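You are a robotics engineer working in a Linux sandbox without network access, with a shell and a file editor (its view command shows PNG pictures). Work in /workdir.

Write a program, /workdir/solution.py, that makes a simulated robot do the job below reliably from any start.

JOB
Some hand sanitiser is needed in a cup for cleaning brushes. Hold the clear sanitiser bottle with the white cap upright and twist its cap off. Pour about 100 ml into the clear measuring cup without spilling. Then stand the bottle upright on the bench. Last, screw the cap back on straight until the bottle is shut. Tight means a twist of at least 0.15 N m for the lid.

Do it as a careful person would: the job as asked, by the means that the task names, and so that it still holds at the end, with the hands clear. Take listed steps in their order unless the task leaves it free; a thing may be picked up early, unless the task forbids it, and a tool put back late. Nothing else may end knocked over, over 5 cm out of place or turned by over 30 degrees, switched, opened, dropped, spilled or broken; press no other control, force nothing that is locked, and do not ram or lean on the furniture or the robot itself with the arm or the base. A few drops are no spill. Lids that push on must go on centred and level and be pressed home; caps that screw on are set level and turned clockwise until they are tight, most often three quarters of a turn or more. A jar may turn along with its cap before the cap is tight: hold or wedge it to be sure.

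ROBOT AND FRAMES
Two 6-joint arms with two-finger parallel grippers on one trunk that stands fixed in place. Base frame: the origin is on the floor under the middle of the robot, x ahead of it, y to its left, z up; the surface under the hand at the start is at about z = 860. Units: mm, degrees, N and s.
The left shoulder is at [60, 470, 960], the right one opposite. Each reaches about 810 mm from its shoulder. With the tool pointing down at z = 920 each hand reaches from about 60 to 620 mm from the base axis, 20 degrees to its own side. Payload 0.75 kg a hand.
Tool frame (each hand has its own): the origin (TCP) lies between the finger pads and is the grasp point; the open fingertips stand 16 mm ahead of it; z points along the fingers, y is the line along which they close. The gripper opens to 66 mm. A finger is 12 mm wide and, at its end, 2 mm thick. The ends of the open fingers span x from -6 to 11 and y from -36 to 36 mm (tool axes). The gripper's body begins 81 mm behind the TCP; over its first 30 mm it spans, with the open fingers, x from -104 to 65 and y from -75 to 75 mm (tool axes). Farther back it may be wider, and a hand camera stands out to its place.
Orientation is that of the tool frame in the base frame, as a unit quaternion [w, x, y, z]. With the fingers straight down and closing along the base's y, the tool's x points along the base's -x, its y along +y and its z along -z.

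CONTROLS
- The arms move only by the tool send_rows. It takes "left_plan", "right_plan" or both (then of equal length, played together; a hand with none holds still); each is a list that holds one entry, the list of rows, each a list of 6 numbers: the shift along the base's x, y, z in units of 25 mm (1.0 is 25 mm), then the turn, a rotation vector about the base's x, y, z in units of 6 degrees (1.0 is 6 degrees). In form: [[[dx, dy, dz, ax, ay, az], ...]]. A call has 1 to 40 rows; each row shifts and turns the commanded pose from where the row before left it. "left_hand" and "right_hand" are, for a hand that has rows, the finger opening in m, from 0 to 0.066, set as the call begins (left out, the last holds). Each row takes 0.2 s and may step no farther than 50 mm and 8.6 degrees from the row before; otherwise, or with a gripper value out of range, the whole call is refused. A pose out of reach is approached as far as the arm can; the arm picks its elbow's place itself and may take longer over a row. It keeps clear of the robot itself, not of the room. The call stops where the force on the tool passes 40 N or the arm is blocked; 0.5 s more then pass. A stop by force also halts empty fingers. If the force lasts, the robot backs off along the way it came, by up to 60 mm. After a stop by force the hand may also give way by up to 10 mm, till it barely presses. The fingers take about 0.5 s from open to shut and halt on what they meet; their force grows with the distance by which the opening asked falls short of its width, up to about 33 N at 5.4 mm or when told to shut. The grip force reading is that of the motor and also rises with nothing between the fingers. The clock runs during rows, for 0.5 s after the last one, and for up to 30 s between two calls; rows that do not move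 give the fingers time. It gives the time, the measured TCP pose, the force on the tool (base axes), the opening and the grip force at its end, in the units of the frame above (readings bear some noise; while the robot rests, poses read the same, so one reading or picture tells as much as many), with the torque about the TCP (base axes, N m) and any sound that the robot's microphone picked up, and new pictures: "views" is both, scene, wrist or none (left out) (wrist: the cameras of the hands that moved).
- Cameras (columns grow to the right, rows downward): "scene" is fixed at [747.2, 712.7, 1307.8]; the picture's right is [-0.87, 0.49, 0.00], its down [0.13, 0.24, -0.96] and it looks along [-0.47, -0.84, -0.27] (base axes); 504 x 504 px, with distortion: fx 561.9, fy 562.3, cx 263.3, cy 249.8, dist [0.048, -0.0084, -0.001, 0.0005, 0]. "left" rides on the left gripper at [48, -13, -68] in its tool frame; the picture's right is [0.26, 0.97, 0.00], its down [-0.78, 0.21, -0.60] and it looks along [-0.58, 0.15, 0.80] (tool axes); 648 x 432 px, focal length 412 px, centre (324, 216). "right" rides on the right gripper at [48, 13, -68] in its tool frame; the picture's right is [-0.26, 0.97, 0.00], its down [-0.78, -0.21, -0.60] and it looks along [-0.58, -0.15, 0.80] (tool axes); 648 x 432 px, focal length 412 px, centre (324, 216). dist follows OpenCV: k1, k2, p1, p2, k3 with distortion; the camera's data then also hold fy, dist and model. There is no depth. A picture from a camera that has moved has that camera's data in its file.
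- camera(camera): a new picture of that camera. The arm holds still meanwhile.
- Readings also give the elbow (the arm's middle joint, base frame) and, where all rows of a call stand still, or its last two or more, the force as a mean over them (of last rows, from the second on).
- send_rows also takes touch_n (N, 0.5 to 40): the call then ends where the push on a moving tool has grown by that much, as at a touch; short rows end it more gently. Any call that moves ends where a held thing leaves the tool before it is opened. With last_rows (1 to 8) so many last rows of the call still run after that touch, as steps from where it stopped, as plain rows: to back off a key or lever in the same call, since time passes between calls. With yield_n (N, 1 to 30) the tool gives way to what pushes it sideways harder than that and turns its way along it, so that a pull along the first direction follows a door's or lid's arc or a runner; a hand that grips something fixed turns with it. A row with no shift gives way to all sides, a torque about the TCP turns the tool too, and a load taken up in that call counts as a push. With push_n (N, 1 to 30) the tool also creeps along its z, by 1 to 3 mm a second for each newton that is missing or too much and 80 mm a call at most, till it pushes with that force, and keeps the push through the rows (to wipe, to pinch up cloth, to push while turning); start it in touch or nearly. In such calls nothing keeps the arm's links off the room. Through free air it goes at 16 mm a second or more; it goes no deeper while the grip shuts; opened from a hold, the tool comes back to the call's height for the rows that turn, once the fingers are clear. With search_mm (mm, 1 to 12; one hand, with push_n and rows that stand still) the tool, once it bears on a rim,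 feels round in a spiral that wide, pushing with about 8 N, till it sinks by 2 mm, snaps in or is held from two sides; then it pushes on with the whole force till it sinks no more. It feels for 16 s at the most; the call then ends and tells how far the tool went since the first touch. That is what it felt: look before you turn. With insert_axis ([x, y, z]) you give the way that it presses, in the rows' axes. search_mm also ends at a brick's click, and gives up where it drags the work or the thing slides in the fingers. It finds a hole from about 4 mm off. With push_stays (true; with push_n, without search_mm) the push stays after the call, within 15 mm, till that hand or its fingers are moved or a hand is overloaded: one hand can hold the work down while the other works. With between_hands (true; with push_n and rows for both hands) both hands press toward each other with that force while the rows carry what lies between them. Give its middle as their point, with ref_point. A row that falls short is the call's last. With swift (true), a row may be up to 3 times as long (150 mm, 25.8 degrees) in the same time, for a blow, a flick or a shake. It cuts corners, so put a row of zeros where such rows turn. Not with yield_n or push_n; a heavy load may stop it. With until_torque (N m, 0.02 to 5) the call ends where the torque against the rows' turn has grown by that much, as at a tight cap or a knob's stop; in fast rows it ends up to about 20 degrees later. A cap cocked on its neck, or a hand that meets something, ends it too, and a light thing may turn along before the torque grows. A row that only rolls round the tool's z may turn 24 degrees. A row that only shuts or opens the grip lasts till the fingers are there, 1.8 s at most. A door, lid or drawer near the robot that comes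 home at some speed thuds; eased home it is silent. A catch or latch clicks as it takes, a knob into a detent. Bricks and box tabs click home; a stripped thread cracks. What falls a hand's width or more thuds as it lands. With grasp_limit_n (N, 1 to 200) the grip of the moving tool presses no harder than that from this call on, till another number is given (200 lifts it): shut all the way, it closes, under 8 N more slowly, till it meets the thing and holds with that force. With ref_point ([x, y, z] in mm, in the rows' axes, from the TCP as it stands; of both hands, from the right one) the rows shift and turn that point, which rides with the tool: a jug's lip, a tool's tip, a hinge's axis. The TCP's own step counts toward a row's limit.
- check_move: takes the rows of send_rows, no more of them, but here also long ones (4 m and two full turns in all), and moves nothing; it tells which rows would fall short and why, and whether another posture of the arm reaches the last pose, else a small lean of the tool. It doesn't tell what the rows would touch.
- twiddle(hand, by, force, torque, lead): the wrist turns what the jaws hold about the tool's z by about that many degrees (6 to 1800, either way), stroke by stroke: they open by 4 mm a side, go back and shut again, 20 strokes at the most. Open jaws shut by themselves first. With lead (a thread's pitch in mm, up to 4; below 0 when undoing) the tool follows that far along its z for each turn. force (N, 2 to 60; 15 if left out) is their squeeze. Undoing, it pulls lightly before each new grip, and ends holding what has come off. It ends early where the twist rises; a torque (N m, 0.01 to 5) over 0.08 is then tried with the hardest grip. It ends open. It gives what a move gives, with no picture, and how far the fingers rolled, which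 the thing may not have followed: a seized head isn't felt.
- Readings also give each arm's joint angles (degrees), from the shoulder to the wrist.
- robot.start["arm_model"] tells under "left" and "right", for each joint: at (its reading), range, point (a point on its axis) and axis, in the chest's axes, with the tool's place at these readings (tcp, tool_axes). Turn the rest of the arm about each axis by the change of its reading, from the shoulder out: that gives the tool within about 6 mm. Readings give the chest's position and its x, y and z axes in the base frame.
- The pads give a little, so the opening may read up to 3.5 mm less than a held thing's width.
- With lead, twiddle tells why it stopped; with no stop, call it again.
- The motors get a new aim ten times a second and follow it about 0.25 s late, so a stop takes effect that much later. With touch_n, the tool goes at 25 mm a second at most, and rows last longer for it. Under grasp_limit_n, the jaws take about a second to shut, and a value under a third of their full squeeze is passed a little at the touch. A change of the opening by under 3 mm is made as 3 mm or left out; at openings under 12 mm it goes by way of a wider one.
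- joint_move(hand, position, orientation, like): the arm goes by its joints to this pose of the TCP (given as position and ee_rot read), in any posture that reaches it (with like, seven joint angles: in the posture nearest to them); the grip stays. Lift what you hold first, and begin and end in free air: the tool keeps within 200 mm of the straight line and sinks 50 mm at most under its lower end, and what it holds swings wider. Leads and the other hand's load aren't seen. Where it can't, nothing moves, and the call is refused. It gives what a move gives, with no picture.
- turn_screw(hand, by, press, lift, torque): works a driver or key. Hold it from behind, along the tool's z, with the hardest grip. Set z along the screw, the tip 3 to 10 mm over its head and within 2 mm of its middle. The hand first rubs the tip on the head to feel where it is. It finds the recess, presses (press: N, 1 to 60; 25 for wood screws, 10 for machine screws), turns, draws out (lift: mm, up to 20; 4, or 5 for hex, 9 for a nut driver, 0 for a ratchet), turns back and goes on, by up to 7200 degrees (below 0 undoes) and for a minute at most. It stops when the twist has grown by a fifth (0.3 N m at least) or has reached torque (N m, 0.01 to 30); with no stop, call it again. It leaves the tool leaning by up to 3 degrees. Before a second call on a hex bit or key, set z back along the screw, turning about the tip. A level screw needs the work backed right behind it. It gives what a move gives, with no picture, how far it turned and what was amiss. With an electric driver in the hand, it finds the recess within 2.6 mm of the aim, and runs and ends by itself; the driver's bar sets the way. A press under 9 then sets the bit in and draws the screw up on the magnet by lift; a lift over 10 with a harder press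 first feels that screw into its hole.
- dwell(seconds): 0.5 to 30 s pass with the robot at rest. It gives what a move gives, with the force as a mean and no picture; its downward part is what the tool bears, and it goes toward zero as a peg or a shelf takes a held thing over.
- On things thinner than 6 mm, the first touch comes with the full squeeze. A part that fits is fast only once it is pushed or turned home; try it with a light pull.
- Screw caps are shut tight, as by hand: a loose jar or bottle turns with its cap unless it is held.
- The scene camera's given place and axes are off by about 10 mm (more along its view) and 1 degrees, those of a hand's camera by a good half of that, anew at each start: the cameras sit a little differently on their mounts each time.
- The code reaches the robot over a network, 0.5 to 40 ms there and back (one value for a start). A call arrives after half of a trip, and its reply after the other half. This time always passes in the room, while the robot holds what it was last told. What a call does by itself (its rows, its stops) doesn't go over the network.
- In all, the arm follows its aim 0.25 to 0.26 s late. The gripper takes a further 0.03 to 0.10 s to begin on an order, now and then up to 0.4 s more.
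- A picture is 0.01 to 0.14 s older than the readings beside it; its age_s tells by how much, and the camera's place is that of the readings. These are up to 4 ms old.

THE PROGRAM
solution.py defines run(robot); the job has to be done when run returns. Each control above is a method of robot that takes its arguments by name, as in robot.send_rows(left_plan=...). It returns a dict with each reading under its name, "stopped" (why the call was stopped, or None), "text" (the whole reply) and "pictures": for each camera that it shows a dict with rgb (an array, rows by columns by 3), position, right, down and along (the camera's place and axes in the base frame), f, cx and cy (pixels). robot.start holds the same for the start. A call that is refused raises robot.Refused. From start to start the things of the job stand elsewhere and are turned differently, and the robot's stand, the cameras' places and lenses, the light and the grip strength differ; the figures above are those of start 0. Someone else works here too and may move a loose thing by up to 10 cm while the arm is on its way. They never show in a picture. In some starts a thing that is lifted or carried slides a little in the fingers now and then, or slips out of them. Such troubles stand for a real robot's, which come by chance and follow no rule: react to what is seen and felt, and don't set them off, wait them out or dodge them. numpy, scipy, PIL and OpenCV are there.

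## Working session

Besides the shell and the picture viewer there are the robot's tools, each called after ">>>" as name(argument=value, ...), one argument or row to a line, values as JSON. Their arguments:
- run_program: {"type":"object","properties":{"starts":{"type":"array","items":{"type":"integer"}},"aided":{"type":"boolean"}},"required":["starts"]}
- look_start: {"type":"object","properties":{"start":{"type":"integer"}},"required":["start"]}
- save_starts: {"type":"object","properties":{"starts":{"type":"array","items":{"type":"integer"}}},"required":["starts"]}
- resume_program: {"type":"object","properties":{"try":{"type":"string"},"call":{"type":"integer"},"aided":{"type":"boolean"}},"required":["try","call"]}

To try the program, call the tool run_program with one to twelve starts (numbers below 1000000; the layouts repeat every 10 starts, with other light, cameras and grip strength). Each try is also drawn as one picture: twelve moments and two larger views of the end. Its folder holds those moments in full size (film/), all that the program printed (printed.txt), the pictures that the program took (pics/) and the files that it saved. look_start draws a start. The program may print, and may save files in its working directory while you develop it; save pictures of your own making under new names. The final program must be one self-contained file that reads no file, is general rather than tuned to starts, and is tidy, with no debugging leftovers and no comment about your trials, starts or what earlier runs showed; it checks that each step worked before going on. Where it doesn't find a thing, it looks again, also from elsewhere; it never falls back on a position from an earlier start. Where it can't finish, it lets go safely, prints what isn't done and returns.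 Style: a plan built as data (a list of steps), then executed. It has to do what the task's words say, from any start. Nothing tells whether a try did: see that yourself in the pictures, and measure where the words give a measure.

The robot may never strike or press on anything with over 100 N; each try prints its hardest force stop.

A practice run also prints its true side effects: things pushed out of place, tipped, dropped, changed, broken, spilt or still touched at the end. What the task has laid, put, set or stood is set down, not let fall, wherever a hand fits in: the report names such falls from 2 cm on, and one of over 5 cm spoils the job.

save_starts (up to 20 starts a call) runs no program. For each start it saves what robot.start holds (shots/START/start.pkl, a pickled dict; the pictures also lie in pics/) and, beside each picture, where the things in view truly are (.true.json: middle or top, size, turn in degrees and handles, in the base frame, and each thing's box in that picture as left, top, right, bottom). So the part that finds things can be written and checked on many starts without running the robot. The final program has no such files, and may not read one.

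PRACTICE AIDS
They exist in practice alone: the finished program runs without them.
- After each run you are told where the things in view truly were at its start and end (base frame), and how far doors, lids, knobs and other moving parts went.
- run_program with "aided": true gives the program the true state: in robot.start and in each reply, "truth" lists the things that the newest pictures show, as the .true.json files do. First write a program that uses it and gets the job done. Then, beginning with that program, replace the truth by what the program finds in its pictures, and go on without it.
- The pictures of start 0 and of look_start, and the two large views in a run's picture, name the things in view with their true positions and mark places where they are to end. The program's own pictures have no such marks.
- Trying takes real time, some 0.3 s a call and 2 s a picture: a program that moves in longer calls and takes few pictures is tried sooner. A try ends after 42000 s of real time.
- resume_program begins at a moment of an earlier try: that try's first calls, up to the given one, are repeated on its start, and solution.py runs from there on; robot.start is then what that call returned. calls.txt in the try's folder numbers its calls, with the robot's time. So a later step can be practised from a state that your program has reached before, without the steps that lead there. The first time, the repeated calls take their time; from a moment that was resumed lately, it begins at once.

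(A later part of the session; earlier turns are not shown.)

```bash
cd /workdir && ls && wc -l src/*.py && cat build.py harness.py && cat src/0_head.py src/a_geometry.py src/z_dev.py
```

```text
__pycache__
build.py
devlib.py
dv.py
exp1.py
exp2.py
exp3.py
final.py
fing.pkl
fing.py
fitm.py
harness.py
lg.py
main.py
mont.py
pics
plot.py
runs
sfm.py
shots
solution.py
src
start0
survey_design.py
survey_opt.py
t1.py
t10.py
t11.py
t12.py
t13.py
t14.py
t15.py
t16.py
t17.py
t18.py
t19.py
t2.py
t20.py
t21.py
t3.py
t4.py
t5.py
t6.py
t7.py
t8.py
t9.py
t_cal.py
view
   19 src/0_head.py
  143 src/a_geometry.py
  261 src/b_calib.py
  107 src/c_edges.py
  136 src/d_find.py
  165 src/e_motion.py
  258 src/f_plan.py
  438 src/g_steps.py
   50 src/h_run.py
    3 src/z_dev.py
 1580 total
"""src/*.py -> main.py (with #D debug lines) and final.py (without)."""
import glob
files=sorted(glob.glob('/workdir/src/*.py'))
open('/workdir/main.py','w').write('\n\n'.join(open(f).read() for f in files))
src='\n\n'.join(open(f).read() for f in files if 'z_dev' not in f)
open('/workdir/final.py','w').write(''.join(l for l in src.splitlines(True) if not l.rstrip().endswith('#D')))
"""Dev harness: records calls to log.pkl (streamed), stdout to out.txt; can replay a log up to a call and go on live."""
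import os
os.environ['OMP_NUM_THREADS']=os.environ['OPENBLAS_NUM_THREADS']='1'
import sys,pickle,shutil,traceback,time,cv2,numpy as np
cv2.setNumThreads(1)
np.set_printoptions(precision=1,suppress=True,linewidth=200)
def pack(r):
    r=dict(r); r['pictures']={c:{**p,'rgb':cv2.imencode('.png',np.ascontiguousarray(p['rgb']),[cv2.IMWRITE_PNG_COMPRESSION,1])[1]} for c,p in r.get('pictures',{}).items()}; return r
def unpack(r):
    r=dict(r); r['pictures']={c:{**p,'rgb':cv2.imdecode(p['rgb'],1)} for c,p in r.get('pictures',{}).items()}; return r
def read(run):
    out=[]
    with open(run if run.endswith('.pkl') else f'/workdir/runs/{run}/log.pkl','rb') as f:
        while True:
            try: out.append(pickle.load(f))
            except (EOFError,pickle.UnpicklingError): return out
class EndOfLog(BaseException): pass
class Refused(Exception): pass
class Tap:
    def __init__(s,robot,old=None,upto=None,save=True):
        s._r=robot; s._old=old; s._upto=(len(old)-1 if upto is None else upto) if old else 0; s.n=0
        s.Refused=robot.Refused if robot else Refused
        s.start=unpack(old[0][2]) if old else robot.start
        s._f=open('log.pkl','wb') if save else None; s._w('start',{},pack(s.start)); s.truth={}; s._t(s.start)
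    def _w(s,*x):
        if s._f: pickle.dump(x,s._f); s._f.flush()
    def _t(s,r):
        for t in r.get('truth') or []:
            if t['name'] in('sanitiser bottle','lid','mixing cup'):
                k=t['name']; old=s.truth.get(k)
                if k=='lid' and t['size'][0]>40: continue
                if k=='mixing cup' and t['yaw']==90 and (old is None or np.hypot(*np.subtract(old['centre'],t['centre'])[:2])>30): continue
                s.truth[k]=t
    def __getattr__(s,name):
        if name.startswith('_'): raise AttributeError(name)
        def call(**kw):
            s.n+=1
            if s.n<=s._upto:
                n,k,p=s._old[s.n]
                if n!=name: raise EndOfLog(f'replay out of step at {s.n}: {n} vs {name}')
                s._w(n,k,p)
                if 'refused' in p: raise s.Refused(p['refused'])
                r=unpack(p)
            else:
                if s._r is None: raise EndOfLog('end')
                try: r=getattr(s._r,name)(**kw)
                except s.Refused as e: s._w(name,kw,{'refused':str(e)}); print('REFUSED',name,e); raise
                s._w(name,kw,pack(r))
            s._t(r)
            extra=[l for l in r['text'].split('\n') if not l.startswith(('left_','right_','chest','t: ','taken','truth')) and 'joints allow' not in l and l.strip()]
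            if extra: print(f'   [{s.n} {name} t={r.get("t")}]',' | '.join(extra)[:400])
            return r
        return call
def run(robot,fn,old=None,upto=None):
    shutil.copy('/workdir/main.py','main_copy.py')
    out=sys.stdout; sys.stdout=open('out.txt','w',buffering=1); t=time.time()
    tap=Tap(robot,read(old) if old else None,upto)
    try: fn(tap)
    except BaseException: traceback.print_exc(file=sys.stdout); print('EXC',traceback.format_exc()[-150:],file=out)
    print('real %.0f s cpu %.0f s calls %d'%(time.time()-t,time.process_time(),tap.n)); sys.stdout.close(); sys.stdout=out
"""Uncap a sanitiser bottle, pour 100 ml into the clear measuring cup, stand it down and cap it.

Lengths are in mm and angles in degrees, in the robot's base frame.
"""
import collections
import math

import cv2
import numpy as np
from scipy import linalg, ndimage, sparse, spatial
from scipy.spatial.transform import Rotation

BENCH = 860.0
BOTTLE_RADIUS, BOTTLE_HEIGHT, MOUTH_RADIUS = 28.0, 178.0, 12.0
RING_HEIGHT = 160.7  # of the white ring on the bottle's neck
CAP_RADIUS, CAP_HEIGHT, SHUT_HEIGHT = 14.0, 16.0, 181.0
CUP_RADIUS, CUP_HEIGHT = 40.0, 95.0
CUP_BORE, CUP_FLARE, CUP_FLOOR = 31.0, 0.075, 2.0  # inner radius at the foot, its growth with height, floor
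DOSE = 100.0  # ml
# ---------------------------------------------------------------- geometry

UP = np.array([0.0, 0.0, 1.0])


def turn(vector):
    """Rotation matrix of a rotation vector given in degrees."""
    return cv2.Rodrigues(np.radians(np.asarray(vector, float)))[0]


def turn_of(matrix):
    """Rotation vector, in degrees, of a rotation matrix."""
    return np.degrees(Rotation.from_matrix(matrix).as_rotvec())


def about_y(angle):
    c, s = math.cos(math.radians(angle)), math.sin(math.radians(angle))
    return np.array([[c, 0, s], [0, 1, 0], [-s, 0, c]])


def about_z(angle):
    c, s = math.cos(math.radians(angle)), math.sin(math.radians(angle))
    return np.array([[c, -s, 0], [s, c, 0], [0, 0, 1]])


def unit(v):
    return v / (np.linalg.norm(v, axis=-1, keepdims=True) + 1e-12)


def heading_of(v):
    return math.degrees(math.atan2(v[1], v[0]))


def toward(heading):
    return about_z(heading)[:, 0]


def angle_between(a, b):
    return math.degrees(math.acos(np.clip(unit(a) @ unit(b), -1, 1)))


def align(a, b):
    """The least rotation that takes direction a to direction b."""
    axis = np.cross(a, b)
    return turn(axis / (np.linalg.norm(axis) + 1e-12) * angle_between(a, b))


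def cross_matrices(v):
    m = np.zeros(v.shape[:-1] + (3, 3))
    m[..., 0, 1], m[..., 0, 2], m[..., 1, 2] = -v[..., 2], v[..., 1], -v[..., 0]
    return m - np.swapaxes(m, -1, -2)


class Pose:
    """A place p and axes R."""

    def __init__(self, p, R=None):
        self.p = np.array(p, float)
        self.R = np.eye(3) if R is None else R

    def __mul__(self, other):
        return Pose(self.p + self.R @ other.p, self.R @ other.R)

    def inverse(self):
        return Pose(-self.R.T @ self.p, self.R.T)

    def to_world(self, points):
        return np.asarray(points) @ self.R.T + self.p

    def to_local(self, points):
        return (np.asarray(points) - self.p) @ self.R

    def shifted(self, by):
        return Pose(self.p + by, self.R)

    def turned(self, rotation, about):
        return Pose(about + rotation @ (self.p - about), rotation @ self.R)

    def step_to(self, other):
        """Shift (mm) and turn (degrees) that lead to the other pose."""
        return np.r_[other.p - self.p, turn_of(other.R @ self.R.T)]

    def stepped(self, step):
        return Pose(self.p + step[:3], turn(step[3:]) @ self.R)


def tool_axes(heading, pitch, roll=0.0):
    """Axes of a tool that points along a heading, pitched down from level and rolled."""
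    return about_z(heading) @ about_y(90 + pitch) @ about_z(roll)


# ---------------------------------------------------------------- kinematics

SIDE = {"left": -1, "right": 1}
OTHER = {"left": "right", "right": "left"}
SHOULDER = {"left": np.array([60.0, 470.0, 960.0]), "right": np.array([60.0, -470.0, 960.0])}
UPPER_ARM = np.array([59.55, 0.0, 300.0])
FOREARM = 300.0
WRIST_TO_TCP = 200.0
JOINT_LOW = np.array([-175, -104, 2, -175, -105, -175])
JOINT_HIGH = np.array([175, 70, 178, 175, 126, 175])


def chain(hand, q):
    """A point on each joint's axis, the axes, and the tool's pose at joint angles q."""
    shoulder = SHOULDER[hand]
    upper = about_z(q[0]) @ about_y(q[1])
    elbow = shoulder + upper @ UPPER_ARM
    fore = upper @ about_y(q[2]) @ about_z(q[3])
    wrist = elbow + fore[:, 2] * FOREARM
    R = fore @ about_y(q[4]) @ about_z(q[5])
    points = np.array([shoulder, shoulder, elbow, wrist, wrist, wrist])
    axes = np.array([UP, upper[:, 1], upper[:, 1], fore[:, 2], fore[:, 1], R[:, 2]])
    return points, axes, Pose(wrist + R[:, 2] * WRIST_TO_TCP, R)


def forward(hand, q):
    return chain(hand, q)[2]


def joints_for(hand, pose, near=None):
    """Elbow-up joint angles for a tool pose, or None where it is out of reach."""
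    d = pose.p - pose.R[:, 2] * WRIST_TO_TCP - SHOULDER[hand]
    upper = np.linalg.norm(UPPER_ARM)
    crook = math.degrees(math.atan2(UPPER_ARM[0], UPPER_ARM[2]))
    cosine = (d @ d - upper ** 2 - FOREARM ** 2) / (2 * upper * FOREARM)
    if abs(cosine) > 1:
        return None
    bend = math.acos(cosine)
    lean = math.atan2(math.hypot(d[0], d[1]), d[2])
    lean -= math.atan2(FOREARM * math.sin(bend), upper + FOREARM * cosine)
    arm = [heading_of(d), math.degrees(lean) - crook, math.degrees(bend) + crook]
    M = (about_z(arm[0]) @ about_y(arm[1] + arm[2])).T @ pose.R
    wrist = np.degrees([math.atan2(M[1, 2], M[0, 2]), math.acos(np.clip(M[2, 2], -1, 1)),
                        math.atan2(M[2, 1], -M[2, 0])])
    flipped = (wrist * [1, -1, 1] + [360, 180, 360]) % 360 - 180
    forearm_roll = 0.0 if near is None else near[3]
    return np.r_[arm, min((wrist, flipped), key=lambda w: abs(w[0] - forearm_roll))]


def joint_room(q):
    """Degrees left to the nearest joint limit."""
    return -np.inf if q is None else min((q - JOINT_LOW).min(), (JOINT_HIGH - q).min())
TAP = []
def DEBUG(*a):
    if TAP: print(TAP[0].n, 't%.0f' % TAP[0].t, *a)
```

```bash
cd /workdir && cat src/b_calib.py src/c_edges.py
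```

```text
# ---------------------------------------------------------------- pictures and self-calibration

# The two corners of each open fingertip in the right tool's frame; the left hand is its mirror image.
TIP_CORNERS = np.array([[7.1, -33.1, 17.4], [-3.0, -32.8, 16.8], [7.1, 33.2, 17.6], [-2.7, 32.7, 16.7]])


class View:
    """One picture of a hand's camera. read is the camera's pose as reported, pose the calibrated one."""

    def __init__(self, hand, picture, joints):
        self.hand, self.joints = hand, joints
        self.rgb = np.ascontiguousarray(picture["rgb"])
        self.f = picture["f"]
        self.centre = np.array([picture["cx"], picture["cy"]], float) - 0.5
        if picture.get("dist") is not None:
            K = np.array([[self.f, 0, self.centre[0]], [0, picture.get("fy", self.f), self.centre[1]], [0, 0, 1]])
            square = K.copy()
            square[1, 1] = self.f
            self.rgb = cv2.undistort(self.rgb, K, np.asarray(picture["dist"], float), None, square)
        u, _, vt = np.linalg.svd(np.c_[picture["right"], picture["down"], picture["along"]])
        self.read = self.pose = Pose(picture["position"], u @ vt)
        self.stray = np.zeros(6)
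        self.free = np.ones(self.rgb.shape[:2], np.uint8)

    def find_features(self):
        grey = (0.6 * self.rgb.min(2) + 0.4 * self.rgb.mean(2)).astype(np.uint8)
        sift = cv2.SIFT_create(nfeatures=1000, contrastThreshold=0.015, enable_precise_upscale=True)
        keys, looks = sift.detectAndCompute(grey, cv2.erode(self.free, np.ones((9, 9))))
        looks = np.zeros((0, 128), np.float32) if looks is None else looks
        self.looks = np.sqrt(looks / (looks.sum(1, keepdims=True) + 1e-6))
        self.spots = (np.array([k.pt for k in keys]).reshape(-1, 2) - self.centre) / self.f

    def project(self, points):
        c = self.pose.to_local(points)
        return c[..., :2] / np.maximum(c[..., 2:], 1e-3) * self.f + self.centre

    def rays(self, pixels):
        x = (np.asarray(pixels, float) - self.centre) / self.f
        return unit(np.concatenate([x, np.ones(x.shape[:-1] + (1,))], -1) @ self.pose.R.T)

    def shades(self, blur, colour):
        """The blurred picture in one mix of colours, about 1 on the bench and NaN where a finger is in the way."""
        shades = cv2.GaussianBlur(self.rgb @ np.float32(colour), (0, 0), blur)
        shades /= np.percentile(self.rgb[::4, ::4, 1], 80) + 1
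        shades[self.free == 0] = np.nan
        return shades

    def sample(self, image, points):
        """An image's values where the points fall in this view, NaN outside it."""
        pixels = self.project(points).astype(np.float32)
        flat = pixels.reshape(-1, 2)
        padded = np.resize(flat, (len(flat) // 1024 + 1, 1024, 2))
        values = cv2.remap(image, padded, None, cv2.INTER_LINEAR, borderValue=(np.nan,) * 4)
        return values.reshape((-1,) + image.shape[2:])[:len(flat)].reshape(pixels.shape[:-1] + image.shape[2:])


def find_fingers(views):
    """What stays dark in all views of one hand: the pixels free of it, and the fingertips' corners."""
    mirror = SIDE[views[0].hand]
    grey = np.max([v.rgb.min(2) for v in views], 0)[:, ::mirror]
    dark = (grey < np.percentile(grey, [8, 65]).mean()).astype(np.uint8)
    outlines = sorted(cv2.findContours(dark, cv2.RETR_EXTERNAL, cv2.CHAIN_APPROX_NONE)[0], key=cv2.contourArea)[-2:]
    free = cv2.erode(cv2.drawContours(np.ones_like(dark), outlines, -1, 0, -1), np.ones((9, 9)))
    outlines.sort(key=lambda outline: outline[:, 0, 0].mean())
    corners = []
    for outline, ahead, way in zip(outlines, ((0.3, -1), (-0.85, -0.5)), (-1, 1)):
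        outline = outline[:, 0].astype(np.float32)
        outline = np.roll(outline, -np.argmax(outline @ ahead), 0)[::way]
        edges = []
        for a, b in ((-80, -12), (6, 26), (50, 120)):
            dx, dy, x, y = cv2.fitLine(outline[a:b], cv2.DIST_HUBER, 0, 0.01, 0.01).ravel()
            outward = np.array([-dy, dx]) * np.sign((outline[b] - outline[a]) @ (dx, dy)) * way
            edges.append([*outward, -outward @ (x, y) - 0.45])
        corners += [np.cross(a, b) for a, b in zip(edges, edges[1:])]
    corners = np.array(corners)[:, :2] / np.array(corners)[:, 2:]
    if mirror < 0:
        corners[:, 0] = grey.shape[1] - 1 - corners[:, 0]
    return np.ascontiguousarray(free[:, ::mirror]), corners


def matches(a, b):
    """Index pairs of the features that two views share."""
    if a.pose.R[:, 2] @ b.pose.R[:, 2] < 0.45 or min(len(a.spots), len(b.spots)) < 10:
        return []
    alike = a.looks @ b.looks.T
    i, j = np.arange(len(alike)), alike.argmax(1)
    best, mutual = alike[i, j], alike.argmax(0)[j] == i
    alike[i, j] = -1
    keep = mutual & (1 - best < 0.64 * (1 - alike.max(1)))
    i, j = i[keep], j[keep]
    rays_a, rays_b = a.rays(a.spots[i] * a.f + a.centre), b.rays(b.spots[j] * b.f + b.centre)
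    keep = np.abs(np.cross(rays_a, rays_b) @ unit(b.pose.p - a.pose.p + 1e-6)) < 0.15
    i, j = i[keep], j[keep]
    if len(i) < 10:
        return []
    _, inliers = cv2.findEssentialMat(a.spots[i], b.spots[j], np.eye(3), cv2.RANSAC, 0.999, 1.2 / a.f)
    if inliers is None or inliers.sum() < 9 or inliers.mean() < 0.5:
        return []
    keep = inliers.ravel() > 0
    return list(zip(i[keep], j[keep]))


def lens_slope(c):
    """Derivative of the picture's coordinates (as tangents) by points c in the camera's frame."""
    slope = np.zeros((len(c), 2, 3))
    slope[:, 0, 0] = slope[:, 1, 1] = 1
    slope[:, :, 2] = -c[:, :2] / c[:, 2:]
    return slope / c[:, 2, None, None]


class Calibration:
    """Finds, by bundle adjustment, each joint's zero error and how each camera really sits."""

    SLOTS = {"left": slice(0, 12), "right": slice(12, 24)}
    SPREAD = np.array(2 * [0.7, 0.7, 1, 2, 2, 2, 4, 4, 7, 0.35, 0.35, 0.35])
    STRAY_SPREAD = np.array([0.5, 0.5, 0.5, 0.08, 0.08, 0.08])

    def __init__(self, mounts):
        self.mounts = mounts
        self.errors = np.zeros(24)
        self.lift = np.zeros(3)  # brings the bench, as it is seen, to its height
        self.views, self.links = [], []
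        self.free, self.tips = {}, {}

    def joint_errors(self, hand):
        return self.errors[self.SLOTS[hand]][:6]

    def _mount_error(self, hand):
        error = self.errors[self.SLOTS[hand]][6:]
        return Pose(error[:3], turn(error[3:]))

    def camera(self, hand):
        """The camera's pose in its tool's frame."""
        return self.mounts[hand] * self._mount_error(hand)

    def true_pose(self, hand, joints, read):
        """Where something that rides on the hand is, given where it is read to be."""
        tool = forward(hand, joints + self.joint_errors(hand)).shifted(self.lift)
        return tool * forward(hand, joints).inverse() * read

    def place(self, view):
        """Set the view's pose from the errors; return its derivative by them (mm and radians)."""
        pose = self.true_pose(view.hand, view.joints, view.read)
        view.pose = (pose * self._mount_error(view.hand)).stepped(view.stray)
        points, axes, _ = chain(view.hand, view.joints + self.joint_errors(view.hand))
        by_joints = np.radians(np.c_[np.cross(axes, pose.p - points), axes].T)
        return np.c_[by_joints, linalg.block_diag(pose.R, np.radians(pose.R))]

    def add(self, views):
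        """Take in views of both hands with open fingers."""
        for hand in SIDE:
            own = [v for v in self.views + views if v.hand == hand]
            self.free[hand], corners = find_fingers(own)
            self.tips[hand] = (corners - own[0].centre) / own[0].f
        for view in views:
            view.free = self.free[view.hand]
            view.find_features()
            self.place(view)
            n = len(self.views)
            for k, other in enumerate(self.views):
                self.links += [((n, i), (k, j)) for i, j in matches(view, other)]
            self.views.append(view)

    def _tracks(self):
        root = {}

        def find(x):
            while root.setdefault(x, x) != x:
                root[x] = x = root[root[x]]
            return x

        for a, b in self.links:
            root[find(a)] = find(b)
        groups = {}
        for x in list(root):
            groups.setdefault(find(x), []).append(x)
        return [g for g in groups.values() if len({k for k, _ in g}) == len(g)]

    def _fingertip_terms(self, size, scale):
        """Weighted misses of the fingertips' corners, and their derivative by the errors."""
        misses, slopes = [], []
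        for hand, seen in self.tips.items():
            c = self.camera(hand).to_local(TIP_CORNERS * [1, SIDE[hand], 1])
            miss = c[:, :2] / c[:, 2:] - seen
            weight = ((2 * scale / 400) ** 2 + (miss ** 2).sum(1, keepdims=True)) ** -0.5
            by_mount = np.concatenate([-lens_slope(c), lens_slope(c) @ np.radians(cross_matrices(c))], 2)
            slope = np.zeros((8, size))
            slope[:, self.SLOTS[hand]][:, 6:] = (by_mount * weight[:, None]).reshape(8, 6)
            misses.append((miss * weight).ravel())
            slopes.append(slope)
        return np.concatenate(misses), np.concatenate(slopes)

    def solve(self, rounds=18):
        """Robust Gauss-Newton on the errors, a small stray pose per view, and the points.

        Returns how many sightings of the points fit.
        """
        views, tracks = self.views, self._tracks()
        if len(tracks) < 20:
            return 0
        seen_in = np.array([k for track in tracks for k, _ in track])
        which = np.repeat(np.arange(len(tracks)), [len(track) for track in tracks])
        spots = np.array([views[k].spots[i] for track in tracks for k, i in track])
        focal = np.array([v.f for v in views])[seen_in, None]
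        first = np.flatnonzero(np.r_[True, np.diff(which) > 0])
        home_p = np.array([v.pose.p for v in views])[seen_in[first]]
        home_R = np.array([v.pose.R for v in views])[seen_in[first]]
        X = np.c_[spots[first], np.full(len(tracks), 1 / 800)]  # direction and inverse depth from home
        n, size = len(views), 24 + 6 * len(views)
        prior = np.r_[self.SPREAD, np.tile(self.STRAY_SPREAD, n)] ** -2.0
        rows = np.arange(2 * len(spots)).reshape(-1, 2, 1)

        def spread_out(blocks, index, count):
            width = blocks.shape[2]
            r, c = np.broadcast_arrays(rows, index[:, None, None] * width + np.arange(width))
            return sparse.csr_matrix((blocks.ravel(), (r.ravel(), c.ravel())), (rows.size, count * width))

        for k in range(rounds):
            slopes = np.zeros((6 * n, size))
            for i, v in enumerate(views):
                slopes[6 * i:6 * i + 6, self.SLOTS[v.hand]] = self.place(v)
            slopes[:, 24:] = np.diag(np.tile([1, 1, 1] + 3 * [math.radians(1)], n))
            P = np.array([v.pose.p for v in views])[seen_in]
            R = np.array([v.pose.R for v in views])[seen_in]
            basis = np.concatenate([home_R[which][:, :, :2], (home_p[which] - P)[:, :, None]], 2)
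            d = np.einsum("nij,nj->ni", basis, X[which]) + home_R[which][:, :, 2]
            c = np.einsum("nji,nj->ni", R, d)
            c[:, 2] = np.maximum(c[:, 2], 0.02)
            miss = (c[:, :2] / c[:, 2:] - spots) * focal
            distance = np.linalg.norm(miss, axis=1)
            scale = max(0.5, 40 * 0.65 ** k)
            weight = (scale ** 2 + distance ** 2) ** -0.5
            by_d = lens_slope(c) * (focal[:, 0] * weight)[:, None, None] @ R.transpose(0, 2, 1)
            by_point = by_d @ basis
            by_view = np.concatenate([-by_d * X[which, 2, None, None], by_d @ cross_matrices(d)], 2)
            A, B = spread_out(by_view, seen_in, n), spread_out(by_point, which, len(X))
            residual = (miss * weight[:, None]).ravel()
            own = np.add.reduceat(by_point.transpose(0, 2, 1) @ by_point, first) + np.diag([1e-2, 1e-2, 1e4])
            own = np.linalg.inv(own)
            own_inverse = sparse.bsr_matrix((own, np.arange(len(X)), np.arange(len(X) + 1)))
            shared = A.T @ B
            tip_miss, tip_slope = self._fingertip_terms(size, scale)
            H = slopes.T @ (A.T @ A - shared @ own_inverse @ shared.T).toarray() @ slopes
            H += np.diag(prior) + tip_slope.T @ tip_slope
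            g = slopes.T @ (A.T @ residual - shared @ (own_inverse @ (B.T @ residual)))
            g += prior * np.r_[self.errors, np.ravel([v.stray for v in views])] + tip_slope.T @ tip_miss
            step = -np.linalg.solve(H, g) * (k >= 2)
            X -= (own_inverse @ (B.T @ residual + shared.T @ (slopes @ step))).reshape(-1, 3)
            X[:, 2] = np.clip(X[:, 2], 1e-5, 1 / 60)
            self.errors += step[:24]
            for v, change in zip(views, step[24:].reshape(-1, 6)):
                v.stray = v.stray + change
        good = distance < 1.2
        sure = (np.bincount(which, good) >= 3) & (np.sqrt(own[:, 2, 2]) / X[:, 2] ** 2 < 6)
        points = home_p + np.einsum("nij,nj->ni", home_R, np.c_[X[:, :2], np.ones(len(X))]) / X[:, 2:]
        on_bench = sure & (np.abs(points - [480, 0, BENCH]) < [270, 400, 15]).all(1)
        if on_bench.sum() > 10:
            self.lift[2] += BENCH - np.median(points[on_bench, 2])
        for v in views:
            self.place(v)
        return int(good.sum())
# ---------------------------------------------------------------- outlines of round things

# An outline is a list of points on a thing's circles or sides, a row each: radius, height,
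# azimuth from the camera's side, 1 for a side, and the expected contrast
# (1: brighter inside, -1: darker inside, 0: either).
GREY, WHITENESS, REDNESS = (0.33, 0.34, 0.33), (0.0, 0.2, 0.8), (1.0, 0.3, -0.3)


def arc(radius, height, contrast, first=-180, last=180, count=24):
    azimuths = first + (np.arange(count) + 0.5) * (last - first) / count
    return np.array([[radius, height, a, 0, contrast] for a in azimuths], float)


def sides(low, high, contrast, count=6):
    """Both sides of a cone between two (radius, height) pairs."""
    return np.array([[r, z, a, 1, contrast] for r, z in np.linspace(low, high, count) for a in (-90, 90)], float)


def trace(view, outline, centres, axis=UP):
    """The outline's points for each centre, and outward steps of one pixel across it."""
    radius, height, azimuth, is_side = outline.T[:4]
    centres, axis = np.reshape(centres, (-1, 1, 3)), np.reshape(axis, (-1, 1, 3))
    eye = view.pose.p - centres
    rise = (eye * axis).sum(2)
    flat = eye - rise[..., None] * axis
    distance = np.linalg.norm(flat, axis=-1) + 1e-6
    near = flat / distance[..., None]
    across = np.cross(axis, near)
    azimuth = np.radians(azimuth) + 0 * distance
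    if is_side.any():
        flare = np.polyfit(height[is_side > 0], radius[is_side > 0], 1)
        grazing = np.arccos(np.clip(np.polyval(flare, rise) / distance, -1, 1))
        azimuth = np.where(is_side, np.sign(azimuth) * grazing, azimuth)
    cos, sin = np.cos(azimuth)[..., None], np.sin(azimuth)[..., None]
    outward = cos * near + sin * across
    points = centres + radius[:, None] * outward + height[:, None] * axis
    rays = points - view.pose.p
    normals = unit(np.cross(np.where(is_side[:, None], axis, cos * across - sin * near), rays))
    normals *= np.sign((normals * outward).sum(-1, keepdims=True))
    return points, normals * (rays @ view.pose.R[:, 2:]) / view.f


def signed(contrast, expected):
    return np.where(expected == 0, np.abs(contrast), contrast * expected)


def evidence(views, look, centres, reach, axis=UP):
    """For each centre, how well (up to 1) the outline lies on edges within reach mm, over the views."""
    outline, axis = look.outline, np.broadcast_to(axis, centres.shape)
    total, count = np.zeros(len(centres)), np.zeros(len(centres))
    for view in views:
        middle = view.project(centres + axis * outline[:, 1].mean())
        inside = np.flatnonzero((np.abs(middle - view.centre) < view.centre + 20).all(1))
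        if len(inside):
            distance = np.median(np.linalg.norm(centres[inside] - view.pose.p, axis=1))
            shades = view.shades(max(0.8, 0.6 * reach * view.f / distance), look.colour)
            points, normals = trace(view, outline, centres[inside], axis[inside])
            normals = unit(normals) * reach
            contrast = view.sample(shades, points - normals) - view.sample(shades, points + normals)
            total[inside] += np.nansum(np.tanh(signed(contrast, outline[:, 4]) / look.faint), 1) / len(outline)
            count[inside] += np.isfinite(contrast).mean(1)
    return total / (count + 0.15 * len(views))


def grid(centre, half, step):
    """Points round a centre, so far to either side along each axis."""
    axes = [np.arange(-(h // step), h // step + 1) * step for h in half]
    return np.stack(np.meshgrid(*axes, indexing="ij"), -1).reshape(-1, 3) + centre


def peaks(centres, scores, apart, count):
    """The best centres with their scores, none within so many mm of a better one."""
    found, scores = [], scores.copy()
    while len(found) < count and np.isfinite(scores).any():
        k = np.argmax(scores)
        found.append((scores[k], centres[k]))
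        scores[np.linalg.norm(centres - centres[k], axis=1) < apart] = -np.inf
    return found


def fit(views, look, model, start, spread, usual):
    """Numbers near start, and about spread from usual, for which model(numbers) = (centre, axis) suits the edges."""
    x, spread, outline = np.array(start, float), np.array(spread, float), look.outline
    images = [view.shades(0.9, look.colour) for view in views]
    for pixels in (4, 3, 2, 2):
        steps = np.arange(-pixels - 1.5, pixels + 1.6, 0.5)
        slopes, misses, weights = [], [], []
        for view, image in zip(views, images):
            (points,), (normals,) = trace(view, outline, *model(x))
            profile = view.sample(image, points[:, None] + steps[:, None] * normals[:, None])
            seen = np.isfinite(profile).all(1)
            edge = signed(profile[seen, :-4] - profile[seen, 4:], outline[seen, 4:])
            k = np.argmax(edge[:, 1:-1] * np.exp(-0.5 * (steps[3:-3] / pixels) ** 2), 1) + 1
            before, peak, after = (edge[np.arange(len(k)), k + i] for i in (-1, 0, 1))
            nudge = np.clip((after - before) / (2 * np.maximum(2 * peak - before - after, 1e-6)), -1, 1)
            moved = np.array([trace(view, outline, *model(x + 0.1 * e))[0][0] - points for e in np.eye(len(x))]) / 0.1
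            slopes.append(((moved * normals).sum(2) / ((normals ** 2).sum(1) + 1e-9)).T[seen])
            misses.append(steps[k + 2] + 0.5 * nudge)
            weights.append(np.clip(3 * peak / look.faint - 0.5, 0, 1))
        slopes, misses, weights = (np.concatenate(a) for a in (slopes, misses, weights))
        step = np.zeros(len(x))
        for scale in (pixels, 1.5, 0.7, 0.7):
            weighted = slopes.T * weights / (scale ** 2 + (misses - slopes @ step) ** 2) / 4
            step = np.linalg.solve(weighted @ slopes + np.diag(spread ** -2.0),
                                   weighted @ misses + (usual - x) / spread ** 2)
        x += step
    return x
```

```bash
cd /workdir && cat src/d_find.py src/e_motion.py
```

```text
# ---------------------------------------------------------------- finding the things

# How a thing looks: its outline, the colours and contrast that show it, the step to search in,
# and the least evidence that counts as having found it.
Look = collections.namedtuple("Look", "outline colour faint step enough")


def ring(height, facing):
    """The white neck ring, seen from above (facing 1) or from below (-1)."""
    return np.r_[arc(13.7, height - facing, 1, -80, 80, 10), arc(13.7, height + facing, 1, 100, 260, 10),
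                 arc(10.7, height + facing, -1, count=16)]


BOTTLE_FOOT = arc(27, 0, -1, -70, 70, 8)
SHUT_BOTTLE = Look(np.r_[arc(13.5, SHUT_HEIGHT, 1, count=16), BOTTLE_FOOT], WHITENESS, 0.08, 6, 0.48)
OPEN_BOTTLE = Look(np.r_[ring(RING_HEIGHT, 1)[::2], BOTTLE_FOOT], WHITENESS, 0.08, 3, 0.4)
RING_FROM_ABOVE = Look(ring(RING_HEIGHT, 1), WHITENESS, 0.08, 2, 0.5)
RING_FROM_BELOW = Look(ring(RING_HEIGHT, -1), GREY, 0.05, 2, 0.45)
CAP_FROM_BELOW = Look(np.r_[ring(RING_HEIGHT, -1)[10:], arc(13.7, SHUT_HEIGHT, 1, -70, 70, 10),
                            sides((CAP_RADIUS, 167), (CAP_RADIUS, 179), 1, 5)], GREY, 0.08, 2.5, 0.57)
CAP_TOP = Look(arc(13.5, 0, 1), WHITENESS, 0.06, 2.5, 0.74)
HELD_CAP = Look(np.r_[arc(13.4, -0.5, 0, 80, 280, 20), arc(12.5, 0, -1, -55, 55, 8), arc(13.6, -1, 1, -55, 55, 8),
                      arc(CAP_RADIUS, -15, 0, -65, 65, 14)], REDNESS, 0.04, 1, 0.55)
CUP = Look(np.r_[sides((33, 15), (39, 85), -1, 7), arc(39.5, CUP_HEIGHT, -1, 110, 250, 6),
                 arc(39.5, CUP_HEIGHT, 1, -70, 70, 8), arc(32, 0, -1, -60, 60, 6)], GREY, 0.05, 5, 0.38)


def candidates(views, look, near, half, rise=3.0):
    """The likeliest places, as (evidence, centre), within half mm of a point and about its height."""
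    centres = grid(near, [*np.broadcast_to(half, 2), 0], look.step)
    found = []
    for _, centre in peaks(centres, evidence(views, look, centres, 0.6 * look.step), 25, 4):
        fine = grid(centre, [look.step, look.step, rise], look.step / 3)
        centre = fine[np.argmax(evidence(views, look, fine, 0.4 * look.step))]
        centre = fit(views, look, lambda x: (x, UP), centre, [3, 3, rise], np.r_[centre[:2], near[2]])
        found.append((evidence(views, look, centre[None], 0.4 * look.step)[0], centre))
    return sorted(found, key=lambda candidate: -candidate[0])


def locate(views, look, near, half, rise=3.0):
    """Where a thing is, or None. The clear cup is told from opaque ones by casting no shadow."""
    for score, centre in candidates(views, look, near, half, rise):
        DEBUG('locate', [k for k, v in globals().items() if v is look], '%.2f' % score, centre, centre - near)  #D
        if score > look.enough and not (look is CUP and shadow(views, centre) > 0.16):
            return centre
    return None


def shadow(views, foot):
    """By what share the bench is darker just before a cup's foot than farther from it."""
    shares = []
    for view in views:
        light = view.shades(1.5, GREY)
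        close, far = (view.sample(light, trace(view, arc(r, 0, 0, -50, 50, 9), foot)[0][0]) for r in (39, 75))
        shares += [1 - a / b for a, b in zip(close, far) if np.isfinite(a + b) and b > 0.5]
    return np.median(shares) if shares else 0.0


def find_held(view, look, tool, model, usual, trials, spread):
    """The pose in the tool's frame, model(numbers), of a thing that the hand holds; None if it is not seen."""
    def placed(numbers):
        pose = tool * model(numbers)
        return pose.p, pose.R[:, 2]

    def score(several, reach):
        centres, axes = np.array([placed(numbers) for numbers in several]).swapaxes(0, 1)
        return evidence([view], look, centres, reach * look.step, axes)

    fits = [fit([view], look, placed, numbers, spread, usual) for _, numbers in peaks(trials, score(trials, 0.6), 3, 4)]
    scores = score(fits, 0.4)
    DEBUG('held %.2f' % scores.max(), fits[np.argmax(scores)])  #D
    return model(fits[np.argmax(scores)]) if scores.max() > look.enough else None


def bottle_in_hand(view, tool):
    """The bottle's foot in the level tool that holds it; it may have slid and swivelled between the pads."""
    def model(numbers):
        height, swivel, sideways, ahead = numbers
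        return Pose([0, sideways, ahead], about_y(swivel - 90)) * Pose(-UP * height)

    trials = np.insert(grid([115, 0, 0], [27, 24, 3], 1.5), 3, 0, 1)
    return find_held(view, RING_FROM_BELOW, tool, model, [GRIP_HEIGHT, 0, 0, 0], trials, [15, 6, 3, 3])


def cap_in_hand(view, tool):
    """The top of the cap in the tool that holds it from above."""
    def model(numbers):
        return Pose(numbers[:3], about_y(180 + numbers[3]))

    trials = np.concatenate([np.insert(grid([1, 0, 4], [9, 1, 8], 1), 3, tilt, 1) for tilt in range(-20, 21, 10)])
    return find_held(view, HELD_CAP, tool, model, [1, 0, CAP_GRIP, 0], trials, [5, 2, 5, 10])


def volume_in_cup(level):
    """The ml under a level so high over the bench."""
    low, high = CUP_BORE + CUP_FLARE * CUP_FLOOR, CUP_BORE + CUP_FLARE * level
    return math.pi * max(0.0, level - CUP_FLOOR) * (low ** 2 + low * high + high ** 2) / 3000


def read_cup(view, empty, cup, least):
    """The ml in the cup, known to be least or more, or None: its surface has turned the picture blue-grey."""
    levels = [level for level in np.arange(1.0, 70, 0.25) if volume_in_cup(level) >= least]
    change = view.shades(0.8, REDNESS) / (empty.shades(0.8, REDNESS) + 0.05)
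    scores = []
    for level in levels:
        points, normals = trace(view, arc(CUP_BORE + CUP_FLARE * level, level, -1, count=48), cup)
        step = 1.3 * unit(normals[0])
        edge = np.tanh((view.sample(change, points[0] + step) - view.sample(change, points[0] - step)) / 0.06)
        scores.append(np.nan_to_num(edge).mean())
    k = np.argmax(scores)
    DEBUG('level %.2f@%.1f' % (scores[k], levels[k]))  #D
    return volume_in_cup(levels[k]) if scores[k] > 0.4 else None


def map_bench(views, known):
    """Clear spots on the bench, and cylinders (x, y, radius, top) round all that stands there but the known."""
    cells = grid([480, 0, BENCH], [330, 620, 0], 10)
    light = []
    for view in views:
        seen = view.sample(np.where(view.free, cv2.GaussianBlur(np.float32(view.rgb.max(2)), (0, 0), 2), np.nan), cells)
        light.append(seen / np.nanpercentile(seen, 65))
    cells = cells.reshape(len(np.unique(cells[:, 0])), -1, 3)
    light = np.ma.median(np.ma.masked_invalid(light), 0).filled(np.nan).reshape(cells.shape[:2])
    light /= ndimage.percentile_filter(np.nan_to_num(light, nan=0.9), 75, 19)
    dark = ndimage.binary_opening(light < 0.9, np.ones((3, 3)))
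    for foot in known:
        dark &= np.linalg.norm(cells - foot, axis=2) > 70
    bare = ndimage.binary_opening(np.isfinite(light) & ~dark, np.ones((5, 5)))
    spots = cells[::3, ::3][ndimage.distance_transform_edt(np.pad(bare, 1))[1:-1:3, 1:-1:3] > 4.5]
    left, others = dark & (np.cumsum(bare, 0) > 3), []
    depth = 10 * ndimage.distance_transform_edt(left)
    while left.any():
        k = np.unravel_index(np.argmax(depth * left), left.shape)
        others.append([*cells[k][:2], depth[k] + 12, BENCH + 140])
        left &= np.linalg.norm(cells - cells[k], axis=2) > depth[k] + 22
    return list(spots), others
# ---------------------------------------------------------------- moving the arms

DEAD_BAND = np.array([0.3, 1.7, 0.9, 0.1, 0.3, 0.1])  # command that a joint's friction swallows on reversing
SAG = np.array([0.0, -1.0, -0.5, 0.0, 0.0, 0.0])  # how far the command leads a joint, friction aside
STILL = [0.0] * 6


class Trouble(Exception):
    """A step did not work out."""


def between(a, b, shift=25.0, rotation=5.0):
    """Poses on the straight way from a to b, at most so far apart; a itself is left out."""
    step = a.step_to(b)
    n = math.ceil(max(np.linalg.norm(step[:3]) / shift, np.linalg.norm(step[3:]) / rotation, 1e-6))
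    return [a.stepped(step * k / n) for k in range(1, n + 1)]


def densify(poses, shift=25.0, rotation=5.0):
    return [p for a, b in zip(poses, poses[1:]) for p in between(a, b, shift, rotation)]


class Rig:
    """The robot, spoken to in true (calibrated) poses."""

    def __init__(self, robot):
        self.robot, self.now = robot, robot.start
        self.calibration = Calibration({hand: self.read_pose(hand).inverse() * self.view_of(hand, self.now).read
                                        for hand in SIDE})
        self.slack = {hand: np.zeros(6) for hand in SIDE}
        self.aim = {hand: self.read_pose(hand) for hand in SIDE}

    def call(self, control, **arguments):
        try:
            reply = getattr(self.robot, control)(**arguments)
        except self.robot.Refused as refusal:
            raise Trouble("the robot refused: %s" % refusal) from refusal
        if "left_position" in reply:
            self.now = reply
        return reply

    # readings

    def joints(self, hand):
        q, s = self.now[hand + "_joint angles"], SIDE[hand]
        return np.array([s * q[0], q[1], q[3], s * q[4], q[5], s * q[6]], float)

    def read_pose(self, hand):
        w, x, y, z = self.now[hand + "_ee_rot"]
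        return Pose(self.now[hand + "_position"], Rotation.from_quat([x, y, z, w]).as_matrix())

    def pose(self, hand):
        return self.calibration.true_pose(hand, self.joints(hand), self.read_pose(hand))

    def gap(self, hand):
        return self.now[hand + "_finger_gap"]

    def view_of(self, hand, reply):
        return View(hand, reply["pictures"][hand], self.joints(hand))

    def look(self, hand):
        """A new calibrated picture from a hand's camera."""
        view = self.view_of(hand, self.call("camera", camera=hand))
        view.free = self.calibration.free.get(hand, view.free)
        self.calibration.place(view)
        return view

    # moves

    def _motor_angles(self, hand, pose, near):
        q = joints_for(hand, pose.shifted(-self.calibration.lift), near)
        if joint_room(q) < 0:
            raise Trouble("the %s hand cannot reach where it has to go" % hand)
        return q - self.calibration.joint_errors(hand)

    def _rows(self, hand, poses):
        """Rows along the poses, with the dead band added wherever a joint reverses."""
        q = turned_at = joints_for(hand, self.read_pose(hand), self.joints(hand))
        commanded = joints_for(hand, self.aim[hand], q)
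        lead, rows = commanded - q - self.slack[hand], []
        for pose in poses:
            q = self._motor_angles(hand, pose, q)
            moves = np.abs(q - turned_at) > 0.08
            self.slack[hand] = np.where(moves, np.sign(q - turned_at) * DEAD_BAND / 2, self.slack[hand])
            turned_at = np.where(moves, q, turned_at)
            for target in between(self.aim[hand], forward(hand, q + lead + self.slack[hand]), 48, 8.4):
                rows.append((self.aim[hand].step_to(target) / [25, 25, 25, 6, 6, 6]).tolist())
                self.aim[hand] = target
        return rows

    def _guess_aim(self, hand):
        """After rows that did not run to their end, the command lies just ahead of the arm."""
        self.aim[hand] = forward(hand, self.joints(hand) + SAG + self.slack[hand])

    def follow(self, paths, shift=25.0, rotation=5.0, rest=0, **options):
        """Take hands straight through lists of poses, then rest for so many rows."""
        plans = {hand: self._rows(hand, densify([self.pose(hand)] + list(poses), shift, rotation))
                 for hand, poses in paths.items()}
        n = max(len(rows) for rows in plans.values()) + rest
        for k in range(0, n, 40):
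            chunk = {hand + "_plan": [(rows + [STILL] * (n - len(rows)))[k:k + 40]] for hand, rows in plans.items()}
            reply = self.call("send_rows", **chunk, **options)
            if reply["stopped"] or "short by" in reply["text"]:
                for hand in plans:
                    self._guess_aim(hand)
                break
        return reply

    def go(self, hand, *poses, **options):
        """A move through free air."""
        reply = self.follow({hand: poses}, **options)
        if reply["stopped"]:
            raise Trouble("the %s hand was stopped: %s" % (hand, reply["stopped"]))

    def settle(self, hand, pose, beside=1.0, height=2.0, tilt=0.7, tries=6):
        """Creep onto a pose in free air, as near as so many tries get."""
        for _ in range(tries):
            miss = self.pose(hand).step_to(pose)
            level = abs(miss[2]) < height
            DEBUG('settle', hand, miss)  #D
            if level and math.hypot(*miss[:2]) < beside and np.linalg.norm(miss[3:]) < tilt:
                return
            self.go(hand, pose.shifted(-UP * miss[2] * level), shift=10, rest=1)
        DEBUG('unsettled', hand, self.pose(hand).step_to(pose))  #D

    def swing(self, hand, pose):
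        """Go to a pose joint by joint, which may pass a straight wrist."""
        q, s = self._motor_angles(hand, pose, None), SIDE[hand]
        slack = np.sign(q - self.joints(hand)) * DEAD_BAND / 2
        aim = forward(hand, q)
        x, y, z, w = Rotation.from_matrix(aim.R).as_quat().tolist()
        like = np.array([s * q[0], q[1], 0, q[2], s * q[3], q[4], s * q[5]]).tolist()
        reply = self.call("joint_move", hand=hand, position=aim.p.tolist(), orientation=[w, x, y, z], like=like)
        self.aim[hand], self.slack[hand] = aim, slack
        if reply["stopped"]:
            self._guess_aim(hand)
            raise Trouble("the %s arm was stopped: %s" % (hand, reply["stopped"]))

    def _plain_rows(self, hand, rows, **options):
        """Send rows as they are, for moves in touch with something."""
        before = self.joints(hand)
        reply = self.call("send_rows", **{hand + "_plan": [rows]}, **options)
        moved = self.joints(hand) - before
        self.slack[hand] = np.where(np.abs(moved) > 0.2, np.sign(moved) * DEAD_BAND / 2, self.slack[hand])
        self._guess_aim(hand)
        return reply

    def press(self, hand, distance, force=3, **options):
        """Creep up (down, if the distance is negative) for about so far, or till the tool bears with that force."""
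        before = self.pose(hand).p[2]
        self._plain_rows(hand, [STILL] * min(40, math.ceil(abs(distance) / 3)), push_n=force,
                         insert_axis=[0, 0, 1 if distance > 0 else -1], **options)
        DEBUG('press', hand, distance, '%.1f' % (self.pose(hand).p[2] - before), self.now[hand + '_wrist_force'])  #D
        return self.pose(hand).p[2] - before

    def roll(self, hand, to, pace, rise=0.0, **options):
        """Turn the last joint alone to an angle, by so many degrees a row."""
        by = to - self.joints(hand)[5]
        n = min(40, math.ceil(abs(by) / pace + 1e-6))
        row = [0.0, 0.0, rise / n / 25, *(self.aim[hand].R[:, 2] * by / n / 6).tolist()]
        return self._plain_rows(hand, [row] * n, **options)

    def fingers(self, hand, opening):
        self.call("send_rows", **{hand + "_plan": [[STILL] * 3], hand + "_hand": opening / 1000})
        return self.gap(hand)
```

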